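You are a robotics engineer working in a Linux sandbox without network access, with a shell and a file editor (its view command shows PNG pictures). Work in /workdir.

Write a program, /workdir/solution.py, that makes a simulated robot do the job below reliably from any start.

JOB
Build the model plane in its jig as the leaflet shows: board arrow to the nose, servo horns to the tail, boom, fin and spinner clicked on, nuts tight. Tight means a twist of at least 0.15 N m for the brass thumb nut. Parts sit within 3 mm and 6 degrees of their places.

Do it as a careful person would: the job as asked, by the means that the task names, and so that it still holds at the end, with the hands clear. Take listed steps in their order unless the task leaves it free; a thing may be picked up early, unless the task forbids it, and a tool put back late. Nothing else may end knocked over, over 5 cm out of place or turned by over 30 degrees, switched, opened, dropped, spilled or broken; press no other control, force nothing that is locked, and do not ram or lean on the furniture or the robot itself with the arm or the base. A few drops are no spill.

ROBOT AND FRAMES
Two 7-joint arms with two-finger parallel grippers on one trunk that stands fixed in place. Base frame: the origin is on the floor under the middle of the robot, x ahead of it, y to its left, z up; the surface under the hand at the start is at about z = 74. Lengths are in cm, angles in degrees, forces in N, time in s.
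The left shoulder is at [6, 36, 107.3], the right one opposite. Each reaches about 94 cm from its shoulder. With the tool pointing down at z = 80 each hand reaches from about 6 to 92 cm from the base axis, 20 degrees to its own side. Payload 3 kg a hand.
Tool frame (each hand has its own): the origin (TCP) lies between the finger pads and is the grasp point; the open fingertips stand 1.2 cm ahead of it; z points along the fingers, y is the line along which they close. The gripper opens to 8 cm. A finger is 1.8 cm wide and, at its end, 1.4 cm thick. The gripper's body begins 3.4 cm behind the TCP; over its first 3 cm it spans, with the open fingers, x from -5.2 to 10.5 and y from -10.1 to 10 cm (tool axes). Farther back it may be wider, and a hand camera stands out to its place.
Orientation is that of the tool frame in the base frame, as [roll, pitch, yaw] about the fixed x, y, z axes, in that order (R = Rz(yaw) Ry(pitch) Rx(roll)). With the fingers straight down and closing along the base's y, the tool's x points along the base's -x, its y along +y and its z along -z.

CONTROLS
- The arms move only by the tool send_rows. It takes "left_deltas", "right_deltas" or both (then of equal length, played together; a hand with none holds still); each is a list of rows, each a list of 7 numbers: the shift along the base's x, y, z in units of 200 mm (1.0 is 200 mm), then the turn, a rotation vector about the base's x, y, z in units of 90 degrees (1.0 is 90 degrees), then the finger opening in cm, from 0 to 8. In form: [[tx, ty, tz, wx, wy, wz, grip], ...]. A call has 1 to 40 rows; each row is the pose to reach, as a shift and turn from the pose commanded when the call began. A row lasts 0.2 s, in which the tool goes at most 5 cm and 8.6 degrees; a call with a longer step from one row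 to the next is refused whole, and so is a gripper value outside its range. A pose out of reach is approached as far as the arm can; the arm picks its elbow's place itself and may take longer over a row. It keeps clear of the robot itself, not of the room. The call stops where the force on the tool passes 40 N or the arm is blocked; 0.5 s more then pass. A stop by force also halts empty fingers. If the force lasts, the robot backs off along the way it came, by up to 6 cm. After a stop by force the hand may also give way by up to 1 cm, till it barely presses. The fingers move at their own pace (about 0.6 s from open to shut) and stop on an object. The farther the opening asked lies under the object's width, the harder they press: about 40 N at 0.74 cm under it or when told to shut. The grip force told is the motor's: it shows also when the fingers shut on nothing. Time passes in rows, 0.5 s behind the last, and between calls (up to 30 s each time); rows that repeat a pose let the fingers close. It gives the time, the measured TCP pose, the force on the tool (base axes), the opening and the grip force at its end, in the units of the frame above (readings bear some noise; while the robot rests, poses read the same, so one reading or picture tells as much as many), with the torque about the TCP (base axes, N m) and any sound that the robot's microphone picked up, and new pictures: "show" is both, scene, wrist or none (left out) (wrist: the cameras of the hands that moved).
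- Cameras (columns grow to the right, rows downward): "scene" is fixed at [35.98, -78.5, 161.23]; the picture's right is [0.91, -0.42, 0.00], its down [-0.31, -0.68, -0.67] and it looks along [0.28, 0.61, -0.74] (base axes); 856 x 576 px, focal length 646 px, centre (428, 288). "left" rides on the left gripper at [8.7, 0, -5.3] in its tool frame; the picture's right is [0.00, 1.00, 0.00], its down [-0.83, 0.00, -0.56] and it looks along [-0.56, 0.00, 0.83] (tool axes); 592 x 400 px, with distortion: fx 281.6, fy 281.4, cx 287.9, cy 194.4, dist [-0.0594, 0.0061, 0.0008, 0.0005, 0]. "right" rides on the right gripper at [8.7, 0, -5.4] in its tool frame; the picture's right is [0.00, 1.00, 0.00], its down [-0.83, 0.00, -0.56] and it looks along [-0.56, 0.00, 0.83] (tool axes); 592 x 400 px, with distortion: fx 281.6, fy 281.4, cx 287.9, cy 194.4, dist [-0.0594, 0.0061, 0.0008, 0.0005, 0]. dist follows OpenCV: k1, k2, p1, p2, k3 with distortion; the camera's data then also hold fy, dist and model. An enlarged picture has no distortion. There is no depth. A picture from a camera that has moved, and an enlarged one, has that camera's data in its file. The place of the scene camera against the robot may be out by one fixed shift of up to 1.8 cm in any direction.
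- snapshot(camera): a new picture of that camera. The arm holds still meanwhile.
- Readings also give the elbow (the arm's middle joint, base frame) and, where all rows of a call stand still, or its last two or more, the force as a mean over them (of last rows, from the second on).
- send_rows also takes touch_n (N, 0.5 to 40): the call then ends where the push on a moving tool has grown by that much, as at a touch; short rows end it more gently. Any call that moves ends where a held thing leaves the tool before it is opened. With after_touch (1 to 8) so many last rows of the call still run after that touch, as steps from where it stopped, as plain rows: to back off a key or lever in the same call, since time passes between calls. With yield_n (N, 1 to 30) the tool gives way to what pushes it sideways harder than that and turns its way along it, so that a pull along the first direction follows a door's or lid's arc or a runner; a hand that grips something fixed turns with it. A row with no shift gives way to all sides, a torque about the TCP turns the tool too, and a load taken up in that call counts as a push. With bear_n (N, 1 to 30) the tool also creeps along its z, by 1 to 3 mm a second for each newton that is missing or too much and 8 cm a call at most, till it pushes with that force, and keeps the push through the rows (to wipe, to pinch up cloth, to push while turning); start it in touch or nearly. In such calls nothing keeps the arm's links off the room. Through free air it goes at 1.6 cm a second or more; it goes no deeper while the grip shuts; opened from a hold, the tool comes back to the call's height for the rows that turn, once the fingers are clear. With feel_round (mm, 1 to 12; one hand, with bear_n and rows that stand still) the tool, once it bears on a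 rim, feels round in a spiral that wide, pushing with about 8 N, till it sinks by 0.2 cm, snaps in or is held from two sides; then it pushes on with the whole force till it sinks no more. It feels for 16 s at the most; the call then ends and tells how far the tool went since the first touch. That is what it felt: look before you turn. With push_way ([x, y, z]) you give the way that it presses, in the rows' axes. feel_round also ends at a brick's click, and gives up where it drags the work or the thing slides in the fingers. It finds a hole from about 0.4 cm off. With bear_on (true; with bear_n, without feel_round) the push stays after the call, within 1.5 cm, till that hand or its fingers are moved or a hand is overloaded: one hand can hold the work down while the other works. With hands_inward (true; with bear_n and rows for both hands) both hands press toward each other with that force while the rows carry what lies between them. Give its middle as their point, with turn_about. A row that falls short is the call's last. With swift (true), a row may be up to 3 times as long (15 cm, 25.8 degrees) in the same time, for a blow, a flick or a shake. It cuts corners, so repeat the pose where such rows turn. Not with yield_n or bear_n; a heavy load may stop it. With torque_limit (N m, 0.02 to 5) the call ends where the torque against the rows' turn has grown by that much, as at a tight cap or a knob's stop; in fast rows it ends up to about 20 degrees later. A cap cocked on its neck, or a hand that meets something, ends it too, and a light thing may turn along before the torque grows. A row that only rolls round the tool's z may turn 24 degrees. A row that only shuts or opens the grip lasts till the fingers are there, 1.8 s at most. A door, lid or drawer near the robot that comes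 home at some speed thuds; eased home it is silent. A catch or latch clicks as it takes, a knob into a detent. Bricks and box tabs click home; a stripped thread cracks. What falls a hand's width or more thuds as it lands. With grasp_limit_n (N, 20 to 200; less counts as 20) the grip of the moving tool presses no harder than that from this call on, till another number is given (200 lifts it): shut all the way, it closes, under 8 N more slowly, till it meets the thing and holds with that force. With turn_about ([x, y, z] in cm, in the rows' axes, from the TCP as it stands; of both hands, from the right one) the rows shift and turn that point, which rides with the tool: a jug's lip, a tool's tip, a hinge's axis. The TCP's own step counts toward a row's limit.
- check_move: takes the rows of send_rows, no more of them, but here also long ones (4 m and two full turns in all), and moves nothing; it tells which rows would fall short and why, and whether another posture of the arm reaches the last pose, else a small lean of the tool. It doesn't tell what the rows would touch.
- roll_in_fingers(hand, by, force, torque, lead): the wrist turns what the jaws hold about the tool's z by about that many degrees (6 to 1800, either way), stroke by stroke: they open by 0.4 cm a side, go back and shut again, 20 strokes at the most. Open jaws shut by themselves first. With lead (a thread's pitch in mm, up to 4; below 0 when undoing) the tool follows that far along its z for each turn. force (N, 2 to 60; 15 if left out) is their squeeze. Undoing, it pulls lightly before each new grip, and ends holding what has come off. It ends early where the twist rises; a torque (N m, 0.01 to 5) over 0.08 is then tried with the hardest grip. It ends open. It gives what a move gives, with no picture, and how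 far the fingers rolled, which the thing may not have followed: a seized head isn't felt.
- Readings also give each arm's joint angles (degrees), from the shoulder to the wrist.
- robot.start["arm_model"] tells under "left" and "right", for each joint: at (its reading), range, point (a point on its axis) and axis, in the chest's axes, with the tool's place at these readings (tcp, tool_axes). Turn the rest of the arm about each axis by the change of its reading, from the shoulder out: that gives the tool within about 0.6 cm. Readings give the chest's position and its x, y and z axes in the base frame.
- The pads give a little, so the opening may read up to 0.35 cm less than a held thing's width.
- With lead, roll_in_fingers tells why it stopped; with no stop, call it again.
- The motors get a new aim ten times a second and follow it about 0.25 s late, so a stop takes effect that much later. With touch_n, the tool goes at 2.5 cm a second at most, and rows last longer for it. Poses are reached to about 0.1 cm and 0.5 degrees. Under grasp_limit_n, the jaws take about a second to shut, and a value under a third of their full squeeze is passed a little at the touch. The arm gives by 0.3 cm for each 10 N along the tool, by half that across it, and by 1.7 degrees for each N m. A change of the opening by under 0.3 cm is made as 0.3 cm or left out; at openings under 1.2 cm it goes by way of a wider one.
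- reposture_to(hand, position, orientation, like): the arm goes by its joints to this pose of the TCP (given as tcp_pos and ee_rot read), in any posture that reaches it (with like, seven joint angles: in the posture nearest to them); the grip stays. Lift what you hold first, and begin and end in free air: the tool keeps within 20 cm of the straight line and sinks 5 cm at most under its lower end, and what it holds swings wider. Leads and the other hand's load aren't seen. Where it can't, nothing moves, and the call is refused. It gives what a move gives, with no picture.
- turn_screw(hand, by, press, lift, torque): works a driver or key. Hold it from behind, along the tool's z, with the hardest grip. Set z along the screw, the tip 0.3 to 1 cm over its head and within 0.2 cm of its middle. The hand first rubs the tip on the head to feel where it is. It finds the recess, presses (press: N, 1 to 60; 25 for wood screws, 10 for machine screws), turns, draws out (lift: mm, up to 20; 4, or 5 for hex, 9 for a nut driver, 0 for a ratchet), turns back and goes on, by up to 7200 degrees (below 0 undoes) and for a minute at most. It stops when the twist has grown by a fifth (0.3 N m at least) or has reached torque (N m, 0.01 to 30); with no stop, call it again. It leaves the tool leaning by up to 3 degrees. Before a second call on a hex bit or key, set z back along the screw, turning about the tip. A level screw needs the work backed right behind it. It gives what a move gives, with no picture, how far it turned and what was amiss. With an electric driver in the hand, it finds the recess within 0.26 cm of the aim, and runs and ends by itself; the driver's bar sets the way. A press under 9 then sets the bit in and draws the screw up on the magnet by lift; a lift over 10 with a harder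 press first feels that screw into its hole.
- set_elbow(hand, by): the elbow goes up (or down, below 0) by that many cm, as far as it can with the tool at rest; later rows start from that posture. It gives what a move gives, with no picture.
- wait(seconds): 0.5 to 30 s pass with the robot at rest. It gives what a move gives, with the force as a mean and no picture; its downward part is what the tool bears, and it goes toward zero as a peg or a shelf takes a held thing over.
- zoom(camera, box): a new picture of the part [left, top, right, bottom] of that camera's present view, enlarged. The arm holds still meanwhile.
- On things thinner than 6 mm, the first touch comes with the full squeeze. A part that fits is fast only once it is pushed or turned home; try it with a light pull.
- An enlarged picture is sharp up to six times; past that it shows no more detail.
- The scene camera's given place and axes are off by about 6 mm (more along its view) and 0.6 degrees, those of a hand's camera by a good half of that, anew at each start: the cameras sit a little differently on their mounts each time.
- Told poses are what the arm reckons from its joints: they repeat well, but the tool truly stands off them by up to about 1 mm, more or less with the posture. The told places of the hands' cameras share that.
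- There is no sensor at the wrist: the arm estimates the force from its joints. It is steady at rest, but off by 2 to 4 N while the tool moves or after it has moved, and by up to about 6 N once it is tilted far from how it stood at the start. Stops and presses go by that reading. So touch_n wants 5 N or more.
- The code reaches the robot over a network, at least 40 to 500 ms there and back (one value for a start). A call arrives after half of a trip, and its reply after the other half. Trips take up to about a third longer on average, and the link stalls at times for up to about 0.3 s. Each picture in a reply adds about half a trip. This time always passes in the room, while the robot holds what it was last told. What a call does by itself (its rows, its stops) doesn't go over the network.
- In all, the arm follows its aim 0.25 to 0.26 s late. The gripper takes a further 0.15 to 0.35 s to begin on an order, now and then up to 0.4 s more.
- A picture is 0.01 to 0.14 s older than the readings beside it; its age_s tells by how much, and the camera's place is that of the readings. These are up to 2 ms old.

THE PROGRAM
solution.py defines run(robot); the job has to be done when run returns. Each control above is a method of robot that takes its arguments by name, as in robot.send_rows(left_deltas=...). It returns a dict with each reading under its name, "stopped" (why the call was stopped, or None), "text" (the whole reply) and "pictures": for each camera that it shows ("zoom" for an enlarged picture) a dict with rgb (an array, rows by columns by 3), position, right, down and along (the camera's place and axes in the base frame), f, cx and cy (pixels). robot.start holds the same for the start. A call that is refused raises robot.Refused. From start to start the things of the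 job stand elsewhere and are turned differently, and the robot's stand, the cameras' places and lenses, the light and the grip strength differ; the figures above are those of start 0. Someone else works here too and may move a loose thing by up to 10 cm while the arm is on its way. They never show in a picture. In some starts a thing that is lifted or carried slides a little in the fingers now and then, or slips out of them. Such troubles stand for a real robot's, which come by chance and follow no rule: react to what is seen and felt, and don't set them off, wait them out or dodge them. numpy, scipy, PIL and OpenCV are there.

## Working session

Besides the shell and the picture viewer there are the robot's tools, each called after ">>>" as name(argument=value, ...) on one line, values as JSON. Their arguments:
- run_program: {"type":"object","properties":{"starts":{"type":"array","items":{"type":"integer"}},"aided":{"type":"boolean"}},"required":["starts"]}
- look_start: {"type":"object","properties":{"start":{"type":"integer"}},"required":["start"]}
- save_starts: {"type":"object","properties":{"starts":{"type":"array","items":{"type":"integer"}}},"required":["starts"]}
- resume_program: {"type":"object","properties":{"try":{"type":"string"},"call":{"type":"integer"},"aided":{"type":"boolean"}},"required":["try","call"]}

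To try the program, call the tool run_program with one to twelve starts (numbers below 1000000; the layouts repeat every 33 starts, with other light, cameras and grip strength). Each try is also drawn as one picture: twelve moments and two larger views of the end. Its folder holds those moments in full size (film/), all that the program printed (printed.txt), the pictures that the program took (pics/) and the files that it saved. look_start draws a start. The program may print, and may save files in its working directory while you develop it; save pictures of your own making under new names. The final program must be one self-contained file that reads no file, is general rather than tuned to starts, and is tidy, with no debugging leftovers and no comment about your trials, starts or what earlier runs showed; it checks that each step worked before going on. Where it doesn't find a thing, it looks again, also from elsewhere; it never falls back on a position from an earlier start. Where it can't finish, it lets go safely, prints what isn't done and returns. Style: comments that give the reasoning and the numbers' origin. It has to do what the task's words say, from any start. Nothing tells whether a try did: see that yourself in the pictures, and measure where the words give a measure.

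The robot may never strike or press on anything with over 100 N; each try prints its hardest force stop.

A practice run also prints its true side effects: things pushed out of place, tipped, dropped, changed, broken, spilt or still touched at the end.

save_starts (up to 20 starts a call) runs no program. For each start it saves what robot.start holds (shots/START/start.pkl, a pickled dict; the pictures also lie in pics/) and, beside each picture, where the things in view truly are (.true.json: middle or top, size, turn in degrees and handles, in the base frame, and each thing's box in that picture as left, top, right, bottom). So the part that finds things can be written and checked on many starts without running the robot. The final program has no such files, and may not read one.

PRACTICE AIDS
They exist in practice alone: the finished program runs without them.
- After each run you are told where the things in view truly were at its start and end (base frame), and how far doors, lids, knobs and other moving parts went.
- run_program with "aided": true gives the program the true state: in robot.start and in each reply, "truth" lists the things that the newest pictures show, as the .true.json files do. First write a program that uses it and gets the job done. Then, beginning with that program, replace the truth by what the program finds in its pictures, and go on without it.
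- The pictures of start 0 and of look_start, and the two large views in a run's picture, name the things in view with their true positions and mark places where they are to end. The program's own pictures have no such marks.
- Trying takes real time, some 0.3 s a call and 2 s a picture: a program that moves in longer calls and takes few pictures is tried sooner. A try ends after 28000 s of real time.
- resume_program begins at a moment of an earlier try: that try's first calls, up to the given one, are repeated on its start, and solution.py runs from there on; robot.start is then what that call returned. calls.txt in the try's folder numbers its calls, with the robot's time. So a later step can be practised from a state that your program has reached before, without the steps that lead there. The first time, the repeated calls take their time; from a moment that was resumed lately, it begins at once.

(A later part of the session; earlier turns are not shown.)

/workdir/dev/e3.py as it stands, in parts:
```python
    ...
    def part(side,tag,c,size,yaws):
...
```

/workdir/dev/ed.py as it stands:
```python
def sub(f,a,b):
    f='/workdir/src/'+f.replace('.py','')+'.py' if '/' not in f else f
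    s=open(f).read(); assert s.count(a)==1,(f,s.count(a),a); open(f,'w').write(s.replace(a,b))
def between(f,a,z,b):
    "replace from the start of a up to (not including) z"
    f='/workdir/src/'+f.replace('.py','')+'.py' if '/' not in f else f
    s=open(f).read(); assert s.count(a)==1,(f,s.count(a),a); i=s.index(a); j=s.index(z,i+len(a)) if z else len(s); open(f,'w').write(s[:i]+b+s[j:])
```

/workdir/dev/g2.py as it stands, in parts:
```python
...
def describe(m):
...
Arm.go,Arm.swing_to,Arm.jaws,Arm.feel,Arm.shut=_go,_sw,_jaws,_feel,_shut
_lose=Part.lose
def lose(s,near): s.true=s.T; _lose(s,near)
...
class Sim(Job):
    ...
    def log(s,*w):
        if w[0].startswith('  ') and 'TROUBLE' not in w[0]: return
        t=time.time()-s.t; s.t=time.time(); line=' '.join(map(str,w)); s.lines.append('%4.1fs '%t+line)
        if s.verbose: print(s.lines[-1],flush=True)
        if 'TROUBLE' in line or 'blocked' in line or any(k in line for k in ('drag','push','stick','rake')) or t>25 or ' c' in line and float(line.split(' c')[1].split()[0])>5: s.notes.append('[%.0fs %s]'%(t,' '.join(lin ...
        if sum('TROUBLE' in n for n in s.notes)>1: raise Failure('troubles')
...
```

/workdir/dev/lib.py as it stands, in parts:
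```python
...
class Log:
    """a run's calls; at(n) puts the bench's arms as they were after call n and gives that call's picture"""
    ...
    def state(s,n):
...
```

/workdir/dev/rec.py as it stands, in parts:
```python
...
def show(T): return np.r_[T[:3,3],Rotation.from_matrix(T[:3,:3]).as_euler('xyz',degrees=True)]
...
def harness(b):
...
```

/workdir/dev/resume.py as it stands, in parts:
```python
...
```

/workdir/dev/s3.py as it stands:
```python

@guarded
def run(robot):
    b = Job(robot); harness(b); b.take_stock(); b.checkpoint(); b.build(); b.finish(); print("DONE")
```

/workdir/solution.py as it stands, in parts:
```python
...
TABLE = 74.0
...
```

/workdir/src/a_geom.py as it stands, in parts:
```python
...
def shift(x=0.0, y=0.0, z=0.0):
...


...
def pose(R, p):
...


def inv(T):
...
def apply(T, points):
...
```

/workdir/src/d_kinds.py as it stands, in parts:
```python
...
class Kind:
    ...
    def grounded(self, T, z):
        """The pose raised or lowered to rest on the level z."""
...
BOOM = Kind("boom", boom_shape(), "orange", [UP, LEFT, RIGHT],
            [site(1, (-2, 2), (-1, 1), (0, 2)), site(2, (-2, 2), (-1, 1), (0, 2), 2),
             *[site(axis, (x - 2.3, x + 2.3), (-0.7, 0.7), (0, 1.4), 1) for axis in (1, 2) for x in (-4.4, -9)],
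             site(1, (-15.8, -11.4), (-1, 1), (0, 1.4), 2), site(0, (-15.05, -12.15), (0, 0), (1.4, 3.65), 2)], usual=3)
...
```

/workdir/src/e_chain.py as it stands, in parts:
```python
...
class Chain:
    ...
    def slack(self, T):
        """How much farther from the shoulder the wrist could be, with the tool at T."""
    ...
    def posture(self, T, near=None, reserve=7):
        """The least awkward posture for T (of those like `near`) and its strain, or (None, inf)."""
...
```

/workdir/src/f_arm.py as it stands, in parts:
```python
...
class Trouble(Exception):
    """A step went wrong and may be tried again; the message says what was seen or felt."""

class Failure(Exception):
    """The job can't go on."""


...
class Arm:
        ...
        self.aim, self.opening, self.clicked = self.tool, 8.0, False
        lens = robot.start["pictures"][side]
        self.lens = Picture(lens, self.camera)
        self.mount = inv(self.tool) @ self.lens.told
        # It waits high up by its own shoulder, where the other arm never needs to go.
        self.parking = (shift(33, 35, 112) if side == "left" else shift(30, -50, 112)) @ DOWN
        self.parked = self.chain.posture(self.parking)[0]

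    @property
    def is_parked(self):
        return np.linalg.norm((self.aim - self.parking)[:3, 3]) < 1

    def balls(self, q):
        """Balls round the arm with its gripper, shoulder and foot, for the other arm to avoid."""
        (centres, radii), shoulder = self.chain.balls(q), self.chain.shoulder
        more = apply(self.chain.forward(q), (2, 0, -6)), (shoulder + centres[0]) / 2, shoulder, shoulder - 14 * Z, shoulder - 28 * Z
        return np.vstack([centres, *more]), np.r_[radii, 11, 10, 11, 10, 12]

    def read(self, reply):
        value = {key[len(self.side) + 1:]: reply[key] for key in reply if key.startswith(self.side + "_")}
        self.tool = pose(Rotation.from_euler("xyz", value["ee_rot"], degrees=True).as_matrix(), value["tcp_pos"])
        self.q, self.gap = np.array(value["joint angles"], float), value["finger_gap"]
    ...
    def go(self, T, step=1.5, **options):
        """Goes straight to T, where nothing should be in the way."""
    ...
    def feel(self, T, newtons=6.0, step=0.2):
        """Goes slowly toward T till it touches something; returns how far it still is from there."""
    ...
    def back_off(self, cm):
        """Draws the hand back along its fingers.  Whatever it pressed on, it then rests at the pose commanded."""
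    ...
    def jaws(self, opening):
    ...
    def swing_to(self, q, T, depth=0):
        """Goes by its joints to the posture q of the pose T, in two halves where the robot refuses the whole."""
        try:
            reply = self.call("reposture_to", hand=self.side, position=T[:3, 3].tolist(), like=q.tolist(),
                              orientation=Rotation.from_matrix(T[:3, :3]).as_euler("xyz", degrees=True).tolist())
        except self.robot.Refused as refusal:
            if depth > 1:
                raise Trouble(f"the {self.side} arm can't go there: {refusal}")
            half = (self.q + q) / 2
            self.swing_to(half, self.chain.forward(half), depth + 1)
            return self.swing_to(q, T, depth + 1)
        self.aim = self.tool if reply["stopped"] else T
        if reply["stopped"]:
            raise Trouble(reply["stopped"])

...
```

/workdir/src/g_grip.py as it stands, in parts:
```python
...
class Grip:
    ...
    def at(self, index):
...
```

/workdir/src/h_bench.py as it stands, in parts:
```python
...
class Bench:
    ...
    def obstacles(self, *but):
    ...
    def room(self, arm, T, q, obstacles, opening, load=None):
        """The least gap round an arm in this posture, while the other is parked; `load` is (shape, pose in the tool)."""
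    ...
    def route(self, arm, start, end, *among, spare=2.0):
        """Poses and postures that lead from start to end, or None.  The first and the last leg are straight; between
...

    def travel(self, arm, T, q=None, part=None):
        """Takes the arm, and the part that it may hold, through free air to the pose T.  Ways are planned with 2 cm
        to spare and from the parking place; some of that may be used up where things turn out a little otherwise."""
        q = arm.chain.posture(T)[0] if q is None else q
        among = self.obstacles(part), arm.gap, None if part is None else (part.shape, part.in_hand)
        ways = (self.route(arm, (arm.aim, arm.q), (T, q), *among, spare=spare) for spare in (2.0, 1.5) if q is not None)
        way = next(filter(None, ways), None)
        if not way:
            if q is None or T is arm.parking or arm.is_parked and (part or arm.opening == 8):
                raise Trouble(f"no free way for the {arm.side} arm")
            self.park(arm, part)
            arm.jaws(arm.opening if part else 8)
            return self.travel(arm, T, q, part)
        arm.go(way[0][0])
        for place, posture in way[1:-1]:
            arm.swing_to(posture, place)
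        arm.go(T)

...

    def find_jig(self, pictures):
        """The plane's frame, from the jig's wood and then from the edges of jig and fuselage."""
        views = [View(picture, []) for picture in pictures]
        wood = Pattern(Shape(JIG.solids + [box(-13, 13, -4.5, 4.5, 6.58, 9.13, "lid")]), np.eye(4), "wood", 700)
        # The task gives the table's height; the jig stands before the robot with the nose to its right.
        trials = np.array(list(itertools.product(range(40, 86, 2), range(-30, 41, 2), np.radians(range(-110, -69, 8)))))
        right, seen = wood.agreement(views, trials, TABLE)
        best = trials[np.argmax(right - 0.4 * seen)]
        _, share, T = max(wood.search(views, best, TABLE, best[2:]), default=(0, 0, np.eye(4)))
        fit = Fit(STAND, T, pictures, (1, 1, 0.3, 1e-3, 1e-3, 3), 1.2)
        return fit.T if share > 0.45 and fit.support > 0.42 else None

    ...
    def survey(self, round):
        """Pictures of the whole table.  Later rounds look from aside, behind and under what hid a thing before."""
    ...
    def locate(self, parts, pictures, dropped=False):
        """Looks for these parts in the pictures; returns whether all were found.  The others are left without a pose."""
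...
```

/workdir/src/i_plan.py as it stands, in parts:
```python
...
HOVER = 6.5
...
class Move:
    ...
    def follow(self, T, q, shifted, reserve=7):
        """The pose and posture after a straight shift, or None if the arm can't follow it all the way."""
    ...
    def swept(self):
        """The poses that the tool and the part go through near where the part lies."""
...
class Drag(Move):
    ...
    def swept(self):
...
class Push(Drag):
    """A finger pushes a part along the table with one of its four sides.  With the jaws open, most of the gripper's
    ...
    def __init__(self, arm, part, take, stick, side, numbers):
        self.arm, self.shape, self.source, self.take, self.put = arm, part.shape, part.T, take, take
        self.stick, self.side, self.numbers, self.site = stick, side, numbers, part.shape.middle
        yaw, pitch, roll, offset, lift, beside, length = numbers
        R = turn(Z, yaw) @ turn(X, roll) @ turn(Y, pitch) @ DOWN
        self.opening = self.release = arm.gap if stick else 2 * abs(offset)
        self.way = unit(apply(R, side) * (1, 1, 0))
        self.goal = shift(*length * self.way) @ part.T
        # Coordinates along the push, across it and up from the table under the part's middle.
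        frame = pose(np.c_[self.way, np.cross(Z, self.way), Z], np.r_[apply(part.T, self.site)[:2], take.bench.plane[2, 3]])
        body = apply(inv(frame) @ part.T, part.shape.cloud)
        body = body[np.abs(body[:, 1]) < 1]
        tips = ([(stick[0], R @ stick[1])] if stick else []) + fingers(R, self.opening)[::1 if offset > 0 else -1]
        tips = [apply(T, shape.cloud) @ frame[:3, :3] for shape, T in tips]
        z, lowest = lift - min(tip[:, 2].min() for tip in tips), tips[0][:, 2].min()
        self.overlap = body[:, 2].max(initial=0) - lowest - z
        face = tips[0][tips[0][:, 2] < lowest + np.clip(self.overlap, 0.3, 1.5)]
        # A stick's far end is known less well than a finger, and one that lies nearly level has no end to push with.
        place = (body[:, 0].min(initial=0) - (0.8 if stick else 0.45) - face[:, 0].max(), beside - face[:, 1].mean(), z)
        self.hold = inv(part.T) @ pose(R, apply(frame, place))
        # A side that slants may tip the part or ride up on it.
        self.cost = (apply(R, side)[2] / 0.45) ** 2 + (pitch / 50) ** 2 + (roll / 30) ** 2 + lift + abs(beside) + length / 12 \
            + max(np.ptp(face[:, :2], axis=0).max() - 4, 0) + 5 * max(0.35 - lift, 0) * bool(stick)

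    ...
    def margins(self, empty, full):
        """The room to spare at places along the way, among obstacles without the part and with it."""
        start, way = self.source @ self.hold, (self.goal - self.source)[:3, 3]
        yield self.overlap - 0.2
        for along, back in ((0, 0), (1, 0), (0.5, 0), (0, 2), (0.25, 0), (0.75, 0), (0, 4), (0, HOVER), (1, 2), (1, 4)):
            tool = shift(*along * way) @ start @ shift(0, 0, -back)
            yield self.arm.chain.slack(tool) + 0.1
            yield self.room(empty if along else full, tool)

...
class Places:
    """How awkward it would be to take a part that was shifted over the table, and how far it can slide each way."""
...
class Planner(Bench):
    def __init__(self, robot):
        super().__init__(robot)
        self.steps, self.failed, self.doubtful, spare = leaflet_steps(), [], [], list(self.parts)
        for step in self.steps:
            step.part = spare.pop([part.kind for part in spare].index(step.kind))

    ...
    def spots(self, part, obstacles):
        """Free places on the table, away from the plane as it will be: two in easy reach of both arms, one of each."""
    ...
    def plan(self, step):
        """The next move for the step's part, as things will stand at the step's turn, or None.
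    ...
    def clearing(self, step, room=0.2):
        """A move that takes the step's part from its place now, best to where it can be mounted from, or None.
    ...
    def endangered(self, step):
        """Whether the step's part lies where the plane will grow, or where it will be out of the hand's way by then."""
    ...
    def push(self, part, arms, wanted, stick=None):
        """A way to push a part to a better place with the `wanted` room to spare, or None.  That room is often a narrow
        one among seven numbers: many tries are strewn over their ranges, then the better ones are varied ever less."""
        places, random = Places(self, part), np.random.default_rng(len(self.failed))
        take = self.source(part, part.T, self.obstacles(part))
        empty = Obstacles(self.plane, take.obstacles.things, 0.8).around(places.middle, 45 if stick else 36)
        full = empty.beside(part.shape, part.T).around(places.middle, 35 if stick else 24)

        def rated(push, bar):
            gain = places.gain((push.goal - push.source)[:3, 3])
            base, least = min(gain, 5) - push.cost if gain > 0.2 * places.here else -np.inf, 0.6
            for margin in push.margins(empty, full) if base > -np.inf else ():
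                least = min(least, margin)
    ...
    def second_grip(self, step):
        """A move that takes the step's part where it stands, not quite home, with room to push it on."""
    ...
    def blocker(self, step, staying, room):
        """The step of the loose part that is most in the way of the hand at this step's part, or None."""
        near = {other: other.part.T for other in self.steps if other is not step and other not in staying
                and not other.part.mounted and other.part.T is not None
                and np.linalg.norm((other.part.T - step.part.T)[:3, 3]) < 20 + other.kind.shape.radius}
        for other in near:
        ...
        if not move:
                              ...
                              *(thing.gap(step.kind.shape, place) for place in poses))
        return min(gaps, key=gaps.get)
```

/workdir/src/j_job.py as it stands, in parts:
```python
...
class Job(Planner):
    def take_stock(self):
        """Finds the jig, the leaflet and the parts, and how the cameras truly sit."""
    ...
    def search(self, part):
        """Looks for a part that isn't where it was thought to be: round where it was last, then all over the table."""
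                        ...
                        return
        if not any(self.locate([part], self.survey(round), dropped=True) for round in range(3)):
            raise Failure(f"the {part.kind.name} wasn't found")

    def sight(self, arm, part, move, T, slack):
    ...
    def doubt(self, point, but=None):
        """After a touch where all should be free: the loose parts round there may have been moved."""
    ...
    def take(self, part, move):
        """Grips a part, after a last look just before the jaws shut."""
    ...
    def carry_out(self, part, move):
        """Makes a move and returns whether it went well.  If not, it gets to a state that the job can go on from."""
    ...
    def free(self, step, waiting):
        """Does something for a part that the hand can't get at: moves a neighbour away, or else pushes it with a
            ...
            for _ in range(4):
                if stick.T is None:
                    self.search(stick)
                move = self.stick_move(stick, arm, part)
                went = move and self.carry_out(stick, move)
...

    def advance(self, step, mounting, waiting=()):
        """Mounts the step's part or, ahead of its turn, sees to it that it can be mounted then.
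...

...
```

```bash
cd /workdir; cat > /tmp/e1.py <<'E'
exec(open('/workdir/dev/ed.py').read())
between('i_plan','''        z, lowest = lift - min(''','''        self.hold = inv(part.T) @ pose(R, apply(frame, place))''','''        z, lowest, top = lift - min(tip[:, 2].min() for tip in tips), tips[0][:, 2].min(), body[:, 2].max(initial=0)
        face = tips[0][tips[0][:, 2] < lowest + np.clip(top - lowest - z, 0.3, 1.5)]
        # A stick's far end is known less well than a finger, and one that lies nearly level has no end to push with.
        place = (body[:, 0].min(initial=0) - (0.8 if stick else 0.45) - face[:, 0].max(), beside - face[:, 1].mean(), z)
        # A part that is only caught by its upper third rolls aside.
        self.overlap = 0.65 * top + 0.15 - z - tips[0][np.abs(tips[0][:, 1] + place[1]) < 0.25, 2].min(initial=9)
''')
sub('i_plan','yield self.overlap - 0.2','yield self.overlap')
E
python /tmp/e1.py; cat > /tmp/t1.py <<'E'
exec(open('/workdir/dev/g2.py').read())
J,Job=Job,Sim; L=Log('034_start104'); Job=J; b=L.state(342); L.at(342); del b.log; b.t=time.time(); b.lines=[]; b.notes=[]; b.verbose=True; b.n=0
b.advance(b.steps[-1],False); print(show(inv(b.plane)@b.parts[-1].T))
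E
time python /tmp/t1.py
```

```text
91.0s spinner blocked by red-tipped wing
 1.1s red-tipped wing move r c0.0 w1.8+1.2/0.7 +0>-0 h[0.   0.   1.95]Traceback (most recent call last):
  File "/tmp/t1.py", line 3, in <module>
    b.advance(b.steps[-1],False); print(show(inv(b.plane)@b.parts[-1].T))
    ~~~~~~~~~^^^^^^^^^^^^^^^^^^^
  File "/workdir/src/j_job.py", line 362, in advance
    if not self.free(step, waiting):
           ~~~~~~~~~^^^^^^^^^^^^^^^
  File "/workdir/src/j_job.py", line 328, in free
    if push or self.make_room(step, waiting, 0.1):
               ~~~~~~~~~~~~~~^^^^^^^^^^^^^^^^^^^^
  File "/workdir/src/j_job.py", line 315, in make_room
    self.advance(blocker, False, (*waiting, step))
    ~~~~~~~~~~~~^^^^^^^^^^^^^^^^^^^^^^^^^^^^^^^^^^
  File "/workdir/src/j_job.py", line 364, in advance
    elif self.carry_out(part, move) and (part.mounted or waiting):
         ~~~~~~~~~~~~~~^^^^^^^^^^^^
  File "/workdir/src/j_job.py", line 299, in carry_out
    self.set_down(part, move, move.goal)
    ~~~~~~~~~~~~~^^^^^^^^^^^^^^^^^^^^^^^
  File "/workdir/src/j_job.py", line 158, in set_down
    self.let_go(arm, part, move.release)
    ~~~~~~~~~~~^^^^^^^^^^^^^^^^^^^^^^^^^
  File "/workdir/src/j_job.py", line 144, in let_go
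    arm.back_off(HOVER / 2)
    ~~~~~~~~~~~~^^^^^^^^^^^
  File "/workdir/src/f_arm.py", line 147, in back_off
    stopped = self.rows(self.line(self.tool @ shift(0, 0, -cm), 0.6, self.tool))
  File "/workdir/src/f_arm.py", line 115, in rows
    reply = self.call("send_rows", **{self.side + "_deltas": np.array(deltas).tolist()}, **options)
  File "/workdir/src/f_arm.py", line 105, in call
    reply = getattr(self.robot, control)(**arguments)
            ~~~~~~~^^^^^^^^^^^^^^^^^^^^^
AttributeError: 'Fake' object has no attribute 'send_rows'

real	1m32.919s
user	1m32.356s
sys	0m0.109s
```

```bash
cd /workdir; sed -i 's/^_lose=Part.lose/Arm.back_off=lambda s,cm:_go(s,s.tool@shift(0,0,-cm))\n_lose=Part.lose/' dev/g2.py; sed -i "s/if w\[0\].startswith('  ') and 'TROUBLE' not in w\[0\]: return/if w[0].startswith('  ') and 'TROUBLE' not in w[0] and not (s.verbose and 'pushes' in w[0]): return/" dev/g2.py; time python /tmp/t1.py
```

```text
23.8s   pushes [(np.float64(4.4), np.float64(0.11)), (np.float64(3.0), np.float64(0.13)), (np.float64(2.3), np.float64(0.14)), (np.float64(-0.6), np.float64(-0.31)), (np.float64(-0.8), np.float64(-0.28))]
22.1s   pushes [(np.float64(4.4), np.float64(0.11)), (np.float64(3.2), np.float64(0.22)), (np.float64(2.9), np.float64(0.1)), (np.float64(-0.6), np.float64(-0.31)), (np.float64(-1.3), np.float64(-0.33))]
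22.3s   pushes [(np.float64(4.4), np.float64(0.12)), (np.float64(4.1), np.float64(0.12)), (np.float64(4.0), np.float64(0.11)), (np.float64(3.8), np.float64(0.04)), (np.float64(3.7), np.float64(0.04))]
21.5s   pushes [(np.float64(4.4), np.float64(0.11)), (np.float64(3.2), np.float64(0.22)), (np.float64(2.9), np.float64(0.1)), (np.float64(-0.6), np.float64(-0.31)), (np.float64(-1.3), np.float64(-0.33))]
 0.4s spinner blocked by red-tipped wing
 1.1s red-tipped wing move r c0.0 w1.8+1.2/0.7 +0>-0 h[0.   0.   1.95]
23.7s   pushes [(np.float64(4.4), np.float64(0.11)), (np.float64(3.2), np.float64(0.22)), (np.float64(2.9), np.float64(0.1)), (np.float64(-0.6), np.float64(-0.31)), (np.float64(-1.3), np.float64(-0.33))]
23.0s   pushes [(np.float64(4.4), np.float64(0.11)), (np.float64(3.2), np.float64(0.22)), (np.float64(2.9), np.float64(0.1)), (np.float64(-0.6), np.float64(-0.31)), (np.float64(-1.3), np.float64(-0.33))]
22.7s   pushes [(np.float64(4.6), np.float64(0.13)), (np.float64(4.2), np.float64(0.11)), (np.float64(4.2), np.float64(0.08)), (np.float64(4.1), np.float64(0.12)), (np.float64(4.1), np.float64(0.11))]
22.5s   pushes [(np.float64(4.4), np.float64(0.11)), (np.float64(3.2), np.float64(0.22)), (np.float64(2.9), np.float64(0.1)), (np.float64(-0.6), np.float64(-0.31)), (np.float64(-1.3), np.float64(-0.33))]
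 0.4s spinner blocked by green-tipped wing
 1.5s green-tipped wing move r c0.0 w1.8+1.2/0.7 -0>-0 h[0.   0.   1.95]
23.4s   pushes [(np.float64(4.4), np.float64(0.11)), (np.float64(3.2), np.float64(0.22)), (np.float64(2.9), np.float64(0.1)), (np.float64(-0.6), np.float64(-0.31)), (np.float64(-1.3), np.float64(-0.33))]
22.7s   pushes [(np.float64(4.4), np.float64(0.11)), (np.float64(3.2), np.float64(0.22)), (np.float64(2.9), np.float64(0.1)), (np.float64(-0.6), np.float64(-0.31)), (np.float64(-1.3), np.float64(-0.33))]
22.3s   pushes [(np.float64(4.6), np.float64(0.13)), (np.float64(4.2), np.float64(0.11)), (np.float64(4.2), np.float64(0.08)), (np.float64(4.1), np.float64(0.12)), (np.float64(4.1), np.float64(0.11))]
23.4s   pushes [(np.float64(4.4), np.float64(0.11)), (np.float64(3.2), np.float64(0.22)), (np.float64(2.9), np.float64(0.1)), (np.float64(-0.6), np.float64(-0.31)), (np.float64(-1.3), np.float64(-0.33))]
 0.4s spinner blocked by propeller
 2.0s propeller move l c1.0 w1.5+1.2/0.7 +10>+10 h[0.18 0.   1.53]
23.7s   pushes [(np.float64(4.4), np.float64(0.11)), (np.float64(3.2), np.float64(0.22)), (np.float64(2.9), np.float64(0.1)), (np.float64(-0.6), np.float64(-0.31)), (np.float64(-1.3), np.float64(-0.33))]
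22.7s   pushes [(np.float64(4.6), np.float64(0.13)), (np.float64(4.2), np.float64(0.11)), (np.float64(4.2), np.float64(0.08)), (np.float64(4.1), np.float64(0.12)), (np.float64(4.1), np.float64(0.11))]
24.8s boom move l c1.0 w1.4+1.2/0.7 +0>-0 h[-4.4  0.4  0.7]
 1.1s boom stick r c3.2 w2.0+1.2/0.7 -30>-30 h[0.38 0.66 1.  ]
38.9s   pushes [(np.float64(2.3), np.float64(-0.04)), (np.float64(2.3), np.float64(-0.11)), (np.float64(2.2), np.float64(-0.07)), (np.float64(1.8), np.float64(-0.09)), (np.float64(1.8), np.float64(-0.12))]
 8.8s boom stick l c2.5 w1.4+1.2/0.7 +40>+40 h[-3.81  0.7   0.7 ]
36.8s   pushes [(np.float64(-3.1), np.float64(-0.2)), (np.float64(-4.2), np.float64(-0.67)), (np.float64(-4.3), np.float64(-0.6)), (np.float64(-4.4), np.float64(-0.62)), (np.float64(-4.5), np.float64(-0.67))]Traceback (most recent call last):
  File "/tmp/t1.py", line 3, in <module>
    b.advance(b.steps[-1],False); print(show(inv(b.plane)@b.parts[-1].T))
    ~~~~~~~~~^^^^^^^^^^^^^^^^^^^
  File "/workdir/src/j_job.py", line 363, in advance
    raise Failure(f"the {part.kind.name} lies where no hand can take it")
Failure: the spinner lies where no hand can take it

real	7m25.045s
user	7m22.043s
sys	0m0.157s
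```

```bash
cd /workdir; cat > /tmp/t2.py <<'E'
exec(open('/workdir/dev/g2.py').read())
J,Job=Job,Sim; L=Log('034_start104'); Job=J; b=L.state(342); L.at(342); del b.log; b.t=time.time(); b.lines=[]; b.notes=[]; b.verbose=True; b.n=0
W=Push.works
def works(s,bench):
    start, way = s.source @ s.hold, (s.goal - s.source)[:3, 3]
    taking = start, s.arm.chain.posture(start, reserve=2)[0]
    leaving = s.follow(*taking, way, 2)
    print(describe(s),'ov %.2f'%s.overlap,show(inv(b.plane)@start),taking[1],bool(leaving),'%.2f'%min(s.room(s.take.obstacles,t) for t in s.swept()[0]),'slack %.1f'%s.arm.chain.slack(start),W(s,bench))
    if leaving:
        print('   hover',s.follow(*taking,-HOVER*start[:3,2],2) is not None, s.follow(*leaving,-HOVER/2*start[:3,2],2) is not None)
    return False
Push.works=works
sp=b.parts[-1]
b.push(sp,b.arms,-.1)
E
time python /tmp/t2.py
```

```text
22.4s   pushes [(np.float64(4.4), np.float64(0.11)), (np.float64(3.0), np.float64(0.13)), (np.float64(2.3), np.float64(0.14)), (np.float64(-0.6), np.float64(-0.31)), (np.float64(-0.8), np.float64(-0.28))]
r c2.0 [ 0 -1  0] [-0.3 19.1  8.4  2.   0.4  0.3 10.5] ov 0.11 [  7.24   7.37   2.32 171.12 -18.86 -87.4 ] [16.78 70.59  0.38 48.92 13.22 76.98 11.  ] True -0.16 slack 1.4 False
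   hover True True
r c3.5 [ 0 -1  0] [-1.9 20.2 18.7 -0.4  0.9  0.4 13.2] ov 0.46 [  3.46   7.31   2.9  160.18 -19.11 -85.17] [17.48 72.17 -0.25 46.59 24.37 76.81  7.  ] True -0.02 slack 1.2 False
   hover True True
r c4.4 [ 0 -1  0] [-2.1 22.3 28.5 -0.9  0.8  0.3 12.9] ov 0.55 [  2.98   7.2    3.23 149.6  -19.52 -80.99] [17.53 73.2  -4.21 45.92 37.19 79.5  -1.  ] True -0.11 slack 1.2 False
   hover True True
real	0m23.574s
user	0m23.037s
sys	0m0.175s
```

```bash
cd /workdir; cat > /tmp/e1.py <<'E'
exec(open('/workdir/dev/ed.py').read())
sub('i_plan','''        for along, back in ((0, 0), (1, 0), (0.5, 0), (0, 2), (0.25, 0), (0.75, 0), (0, 4), (0, HOVER), (1, 2), (1, 4)):
''','''        # The likeliest to fail come first.  A board of the jig is 1.2 cm thick, so it can't be missed between places.
        between = [(along, 0) for along in np.linspace(0, 1, 2 + int(np.linalg.norm(way) / 1.2))[1:-1]]
        for along, back in ((0, 0), (1, 0), *between[1::3], (0, 2), (0, 4), (0, HOVER), (1, 2), (1, 4), *between[::3], *between[2::3]):
''')
sub('i_plan','''        places, random = Places(self, part), np.random.default_rng(len(self.failed))
''','''        places, random = Places(self, part), self.random
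''')
sub('i_plan','''        for step in self.steps:
            step.part = spare''','''        self.random = np.random.default_rng(0)
        for step in self.steps:
            step.part = spare''')
sub('i_plan','''        return min(gaps, key=gaps.get)''','''        return min(gaps, key=gaps.get) if min(gaps.values()) < 2 else None''')
E
python /tmp/e1.py; time python /tmp/t2.py; time python /tmp/t1.py
```

```text
24.8s   pushes [(np.float64(3.9), np.float64(0.05)), (np.float64(3.8), np.float64(0.07)), (np.float64(3.7), np.float64(0.11)), (np.float64(1.1), np.float64(-0.11)), (np.float64(-1.4), np.float64(-0.35))]
r c1.5 [ 0 -1  0] [-0.7 19.9  5.9  3.9  0.3  0.1 10.2] ov 0.15 [  9.12   7.15   2.27 173.69 -19.81 -88.52] [15.14 69.6   1.96 50.62  9.43 77.61 12.27] True -0.02 slack 1.6 False
   hover True True
r c1.9 [ 0 -1  0] [-2.3 19.5  5.4  2.4  0.6  0.2 11.1] ov 0.18 [  7.65   7.16   2.42 174.32 -19.4  -90.4 ] [16.38 70.28  1.68 49.16  9.85 77.62 15.  ] True 0.06 slack 1.4 False
   hover False True
r c2.6 [ 0 -1  0] [-1.4 18.   2.5  2.5  0.9  0.4 13.4] ov 0.11 [  7.71   7.39   2.52 177.35 -17.98 -90.52] [17.34 70.2   1.13 48.93  7.23 77.26 16.21] True 0.09 slack 1.3 False
   hover False True
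25.8s   pushes [(np.float64(3.9), np.float64(0.05)), (np.float64(3.8), np.float64(0.07)), (np.float64(3.7), np.float64(0.11)), (np.float64(1.1), np.float64(-0.11)), (np.float64(-1.4), np.float64(-0.35))]
26.2s   pushes [(np.float64(3.8), np.float64(0.06)), (np.float64(3.6), np.float64(0.07)), (np.float64(3.5), np.float64(0.03)), (np.float64(3.0), np.float64(0.11)), (np.float64(2.3), np.float64(-0.04))]
25.6s   pushes [(np.float64(3.5), np.float64(0.03)), (np.float64(3.3), np.float64(0.03)), (np.float64(3.0), np.float64(0.03)), (np.float64(2.7), np.float64(0.11)), (np.float64(1.3), np.float64(-0.14))]
 0.3s spinner push r c3.6 [ 0 -1  0] [-2.3 20.  18.3 -0.9  1.   0.4 14.2]
[  20.06    5.94    1.24 -180.     82.65 -171.68]
real	0m25.927s
user	0m25.527s
sys	0m0.106s

real	1m19.433s
user	1m18.616s
sys	0m0.075s
```

```bash
cd /workdir; cat > /tmp/e1.py <<'E'
exec(open('/workdir/dev/ed.py').read())
sub('f_arm','''class Failure(Exception):''','''class Refusal(Trouble):
    """The robot refused a call, and nothing moved."""


class Failure(Exception):''')
sub('f_arm','''        reply = getattr(self.robot, control)(**arguments)
''','''        try:
            reply = getattr(self.robot, control)(**arguments)
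        except self.robot.Refused as refusal:
            raise Refusal(f"the {self.side} arm refused {control}: {refusal}")
''')
sub('f_arm','''        except self.robot.Refused as refusal:
            if depth > 1:
                raise Trouble(f"the {self.side} arm can't go there: {refusal}")
''','''        except Refusal:
            if depth > 1:
                raise
''')
between('h_bench','''    def travel(self, arm, T, q=None, part=None):''','''    def find_jig(''','''    def way(self, arm, T, q, part):
        """A route from where the arm is.  Moves are planned with 2 cm to spare; some of that may be used up
        where things turn out a little otherwise."""
        among = self.obstacles(part), arm.gap, None if part is None else (part.shape, part.in_hand)
        routes = (self.route(arm, (arm.tool, arm.q), (T, q), *among, spare=spare) for spare in (2.0, 1.5) if q is not None)
        return next(filter(None, routes), None)

    def travel(self, arm, T, q=None, part=None):
        """Takes the arm, and the part that it may hold, through free air to the pose T; if need be by the parking place."""
        q = arm.chain.posture(T)[0] if q is None else q
        way = self.way(arm, T, q, part)
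        if not way and q is not None and T is not arm.parking:
            self.park(arm, part)
            arm.jaws(arm.opening if part else 8)
            way = self.way(arm, T, q, part)
        if not way:
            raise Trouble(f"no free way for the {arm.side} arm")
        if way[0][0] is not arm.tool:
            arm.go(way[0][0])
        for place, posture in way[1:-1]:
            arm.swing_to(posture, place)
        arm.go(T)

    def park(self, arm, part=None):
        """Where the map shows no way out, the hand feels its way back along its fingers, and then upward."""
        if not arm.is_parked:
            for retreat in (-arm.tool[:3, 2], Z, Z):
                if self.way(arm, arm.parking, arm.parked, part):
                    break
                arm.feel(shift(*4 * retreat) @ arm.aim, 8, 0.6)
            self.travel(arm, arm.parking, arm.parked, part)

''')
between('j_job','''    def advance(self, step''',None,'''    def find_lost(self):
        """Looks for the parts whose poses are unknown or in doubt; a look that went wrong is tried once more."""
        while self.doubtful:
            part = self.doubtful.pop()
            if part.T is not None:
                part.lose(apply(part.T, part.shape.middle))
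        for part in self.parts * 2:
            if part.T is None:
                try:
                    self.search(part)
                except Trouble as trouble:
                    print(f"looking for the {part.kind.name}: {trouble}")
        for part in self.parts:
            if part.T is None:
                raise Failure(f"the {part.kind.name} wasn't found")

    def advance(self, step, mounting, waiting=()):
        """Mounts the step's part or, ahead of its turn, sees to it that it can be mounted then.
        If other steps are `waiting` for the room that the part takes up, it only goes out of their way."""
        part = step.part
        for _ in range(14):
            self.find_lost()
            if not (mounting or waiting or self.endangered(step)):
                return
            # What doesn't go home when it is pushed on twice is taken out and put in anew.
            move = part.pushes in (1, 2) and self.second_grip(step)
            if not move:
                part.pushes = 0
                move = mounting and self.plan(step) or self.clearing(step)
            if not move:
                if not self.free(step, waiting):
                    raise Failure(f"the {part.kind.name} lies where no hand can take it")
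            elif self.carry_out(part, move) and (part.mounted or waiting):
                return
        raise Failure(f"the {part.kind.name} gave trouble time after time")

    def lay_down(self, arm):
        """Lowers whatever the hand holds till it touches something, and lets it go."""
        arm.feel(shift(0, 0, TABLE + 1.3 - arm.aim[2, 3]) @ arm.aim, 6, 0.4)
        arm.jaws(arm.gap + 0.8)
        arm.back_off(HOVER / 2)

    def recover(self, part, move):
        """After a trouble the hand draws back.  A part that it still holds goes back to where it lay, by feel alone,
        and is looked for anew like one that has slipped out."""
        arm, T, table = move.arm, move.source, self.plane[2, 3]
        if part.in_hand is None:
            arm.jaws(arm.opening or move.opening)
            if np.linalg.norm((arm.tool - T @ move.hold)[:3, 3]) < HOVER - 1:
                arm.feel(move.hover[0], 12, 0.8)
            return
        if apply(T, part.shape.points)[:, 2].min() > table + 0.3:
            T = part.kind.grounded(shift(*self.spots(part, self.obstacles(part))[0] - apply(T, part.shape.middle)) @ T, table)
        for height in (3, 6):
            if arm.holds:
                try:
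                    self.travel(arm, shift(0, 0, height) @ T @ move.hold, part=part)
                    self.lay_down(arm)
                except Trouble as trouble:
                    print(f"putting the {part.kind.name} back: {trouble}")
        if arm.holds:
            raise Failure(f"the {part.kind.name} can't be put back")
        part.lose(arm.tool[:3, 3])

    def build(self):
        for k, step in enumerate(self.steps):
            # From the boom on, the plane overhangs the table: first clear away what would be caught under it.
            for later in self.steps[k + 1:] if step.kind is BOOM and not step.part.mounted else ():
                self.advance(later, False)
                self.checkpoint()
            if not step.part.mounted:
                self.advance(step, True)

    def finish(self):
        """Lets go of what is still held, takes the hands clear and tells what isn't done."""
        for arm in self.arms if self.plane is not None else ():
            try:
                if arm.holds:
                    self.lay_down(arm)
                self.park(arm)
            except Trouble as trouble:
                print(f"The {arm.side} hand isn't clear: {trouble}")
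        left = [step.kind.name for step in self.steps if not step.part.mounted]
        print(f"Not mounted: {', '.join(left)}." if left else "The plane is built.")

    def checkpoint(self):
        pass
''')
sub('j_job','''        if not any(self.locate([part], self.survey(round), dropped=True) for round in range(3)):
            raise Failure(f"the {part.kind.name} wasn't found")
''','''        if not any(self.locate([part], self.survey(round), dropped=True) for round in range(3)):
            raise Failure(f"the {part.kind.name} wasn't found")
''')
sub('j_job','''                if stick.T is None:
                    self.search(stick)
''','''                self.find_lost()
''')
sub('f_arm','''    def balls(self, q):
        """Balls round the arm with''','''    @property
    def holds(self):
        return self.opening == 0 and self.gap > 0.5

    def balls(self, q):
        """Balls round the arm with''')
E
python /tmp/e1.py; cat dev/build.py; python -c "import pyflakes" ; python -c "import pycodestyle"; grep -n "self.log\|checkpoint" src/*.py | cut -c1-110
```

```text
import sys,glob
s=''.join(open(f).read() for f in sorted(glob.glob('/workdir/src/*.py')))
if len(sys.argv)>1:
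    s='import os; os.environ["OPENBLAS_NUM_THREADS"]="1"\n'+s+open('/workdir/dev/rec.py').read()+''.join(open('/workdir/dev/'+a).read() for a in sys.argv[1:])
compile(s,'solution.py','exec'); open('/workdir/solution.py','w').write(s); print(len(s.splitlines()),'lines')
src/h_bench.py:193:        self.log("cal", len(sightings), show(self.plane), [show(c.error) for c in cameras],
src/h_bench.py:211:        self.log("leaflet", contrast.max(), fit.support, show(inv(self.plane) @ fit.T))
src/h_bench.py:260:                self.log(f"{kind.name:18s} merit {most:.2f}", " ".join(f"{s:.2f}/{f.support
src/i_plan.py:416:        self.log("  pushes", [(round(m, 1), round(l, 2)) for m, l, _ in sorted(tries, key=la
src/j_job.py:62:        self.log("  sight", f"{fit.support:.2f}/{fit.count}", fit.moved[:3], np.degrees(fit.mo
src/j_job.py:109:        self.log("  shut", "gap %.2f of %.2f" % (arm.gap, move.grip.width), arm.reply[arm.sid
src/j_job.py:124:        self.log("  hold", f"{firm.support:.2f} {slid.support:.2f}/{firm.count}", firm.moved[
src/j_job.py:138:        self.log("  base", f"{fit.support:.2f}/{fit.count}", fit.moved[:3], np.degrees(fit.mo
src/j_job.py:154:        self.log("  down", left)
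src/j_job.py:166:        self.log("  drawn", left)
src/j_job.py:176:        self.log("  pushed", left)
src/j_job.py:191:            self.log(part.kind.name, "rake", describe(push))
src/j_job.py:213:            self.log("  in", "left %.2f of %.2f" % (left, way), arm.force, (arm.reply["stoppe
src/j_job.py:217:                self.log("  on", "left %.2f" % left, apply(inv(tool), arm.tool[:3, 3]), arm.f
src/j_job.py:229:                self.log("  press", newtons, arm.tool[:3, 3], arm.force, said(arm))
src/j_job.py:236:            self.log("  roll", arm.tool[:3, 3], arm.gap, said(arm))
src/j_job.py:255:        self.log("  seat", f"{fit.support:.2f}/{fit.count}", fit.moved[:3], np.degrees(fit.mo
src/j_job.py:284:        self.log(part.kind.name, "mount" if move.put.step else "stick" if move.put.errand els
src/j_job.py:300:            self.checkpoint()
src/j_job.py:304:            self.log("  TROUBLE", trouble)
src/j_job.py:307:            self.checkpoint()
src/j_job.py:314:            self.log(step.kind.name, "blocked by", blocker.kind.name)
src/j_job.py:411:                self.checkpoint()
src/j_job.py:427:    def checkpoint(self):Traceback (most recent call last):
  File "<string>", line 1, in <module>
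    import pyflakes
ModuleNotFoundError: No module named 'pyflakes'
Traceback (most recent call last):
  File "<string>", line 1, in <module>
    import pycodestyle
ModuleNotFoundError: No module named 'pycodestyle'
```

```bash
cd /workdir; cat > /tmp/e1.py <<'E'
exec(open('/workdir/dev/ed.py').read())
between('j_job','''    def find_lost(self):''','''    def build(self):''','''    def find_lost(self):
        """Looks for the parts whose poses are unknown or in doubt."""
        while self.doubtful:
            part = self.doubtful.pop()
            if part.T is not None:
                part.lose(apply(part.T, part.shape.middle))
        for part in self.parts:
            if part.T is None:
                self.search(part)

    def attempt(self, step, mounting, waiting):
        """Does the next thing toward what `advance` is to do, and returns whether that is done."""
        part = step.part
        self.find_lost()
        if not (mounting or waiting or self.endangered(step)):
            return True
        # What doesn't go home when it is pushed on twice is taken out and put in anew.
        move = part.pushes in (1, 2) and self.second_grip(step)
        if not move:
            part.pushes = 0
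            move = mounting and self.plan(step) or self.clearing(step)
        if move:
            return self.carry_out(part, move) and bool(part.mounted or waiting)
        if not self.free(step, waiting):
            raise Failure(f"the {part.kind.name} lies where no hand can take it")
        return False

    def advance(self, step, mounting, waiting=()):
        """Mounts the step's part or, ahead of its turn, sees to it that it can be mounted then.
        If other steps are `waiting` for the room that the part takes up, it only goes out of their way."""
        for _ in range(16):
            try:
                if self.attempt(step, mounting, waiting):
                    return
            except Trouble as trouble:
                print(f"{step.kind.name}: {trouble}")
                self.log("  TROUBLE outside", trouble)
        raise Failure(f"the {step.kind.name} gave trouble time after time")

    def lay_down(self, arm):
        """Lowers whatever the hand may hold till it touches something, and lets it go."""
        if arm.holds:
            arm.feel(shift(0, 0, TABLE + 1.3 - arm.aim[2, 3]) @ arm.aim, 6, 0.4)
            arm.jaws(arm.gap + 0.7)
            arm.back_off(HOVER / 2)

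    def recover(self, part, move):
        """After a trouble the hand draws back.  A part that it still holds goes back to the table by feel alone,
        and is looked for anew like one that has slipped out."""
        arm, T, table = move.arm, move.source, self.plane[2, 3]
        if part.in_hand is None:
            arm.jaws(arm.opening or move.opening)
            if np.linalg.norm((arm.tool - T @ move.hold)[:3, 3]) < HOVER - 1:
                arm.feel(move.hover[0], 12, 0.8)
            return
        try:
            if apply(T, part.shape.points)[:, 2].min() > table + 0.3:
                T = part.kind.grounded(shift(*self.spots(part, self.obstacles(part))[0] - apply(T, part.shape.middle)) @ T, table)
            if arm.holds:
                self.travel(arm, shift(0, 0, 3) @ T @ move.hold, part=part)
        finally:
            part.lose(arm.tool[:3, 3])
            self.lay_down(arm)

''')
sub('j_job','''                if arm.holds:
                    self.lay_down(arm)
                self.park(arm)''','''                self.lay_down(arm)
                self.park(arm)''')
open('/workdir/dev/tail.py','w').write('''

def run(robot):
    job = Job(robot)
    try:
        job.take_stock()
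        job.build()
    except (Trouble, Failure) as reason:
        print(f"The job can't be finished: {reason}.")
    finally:
        job.finish()
''')
open('/workdir/dev/s3.py','w').write('''
@guarded
def run(robot):
    job = Job(robot); harness(job)
    try:
        job.take_stock(); job.checkpoint()
        job.build()
    except (Trouble, Failure) as reason:
        print(f"The job can't be finished: {reason}.")
    finally:
        job.finish()
''')
E
python /tmp/e1.py; sed -i 's/b.build(); b.finish(); print("DONE")/b.build(); b.finish()/' dev/resume.py; python dev/build.py s3.py; (time dev/sims.sh 017_start0 031_start37) 2>&1 | tail; cat dev/sims.sh
```

```text
2580 lines
The plane is built.
031_start37 41s 26 moves ok [3s spacer drag l c6.0] [10s spinner drag r c6.5]
The plane is built.
017_start0 83s 28 moves ok [29s thumb nut push l c1.6]

real	1m23.546s
user	2m4.507s
sys	0m0.195s
#!/bin/bash
cd /workdir; printf "%s\n" "$@" | xargs -P2 -I{} python -c "
import sys; sys.argv=['x']; exec(open('/workdir/dev/g2.py').read()); sim('{}')" 2>&1 | cut -c1-400
```

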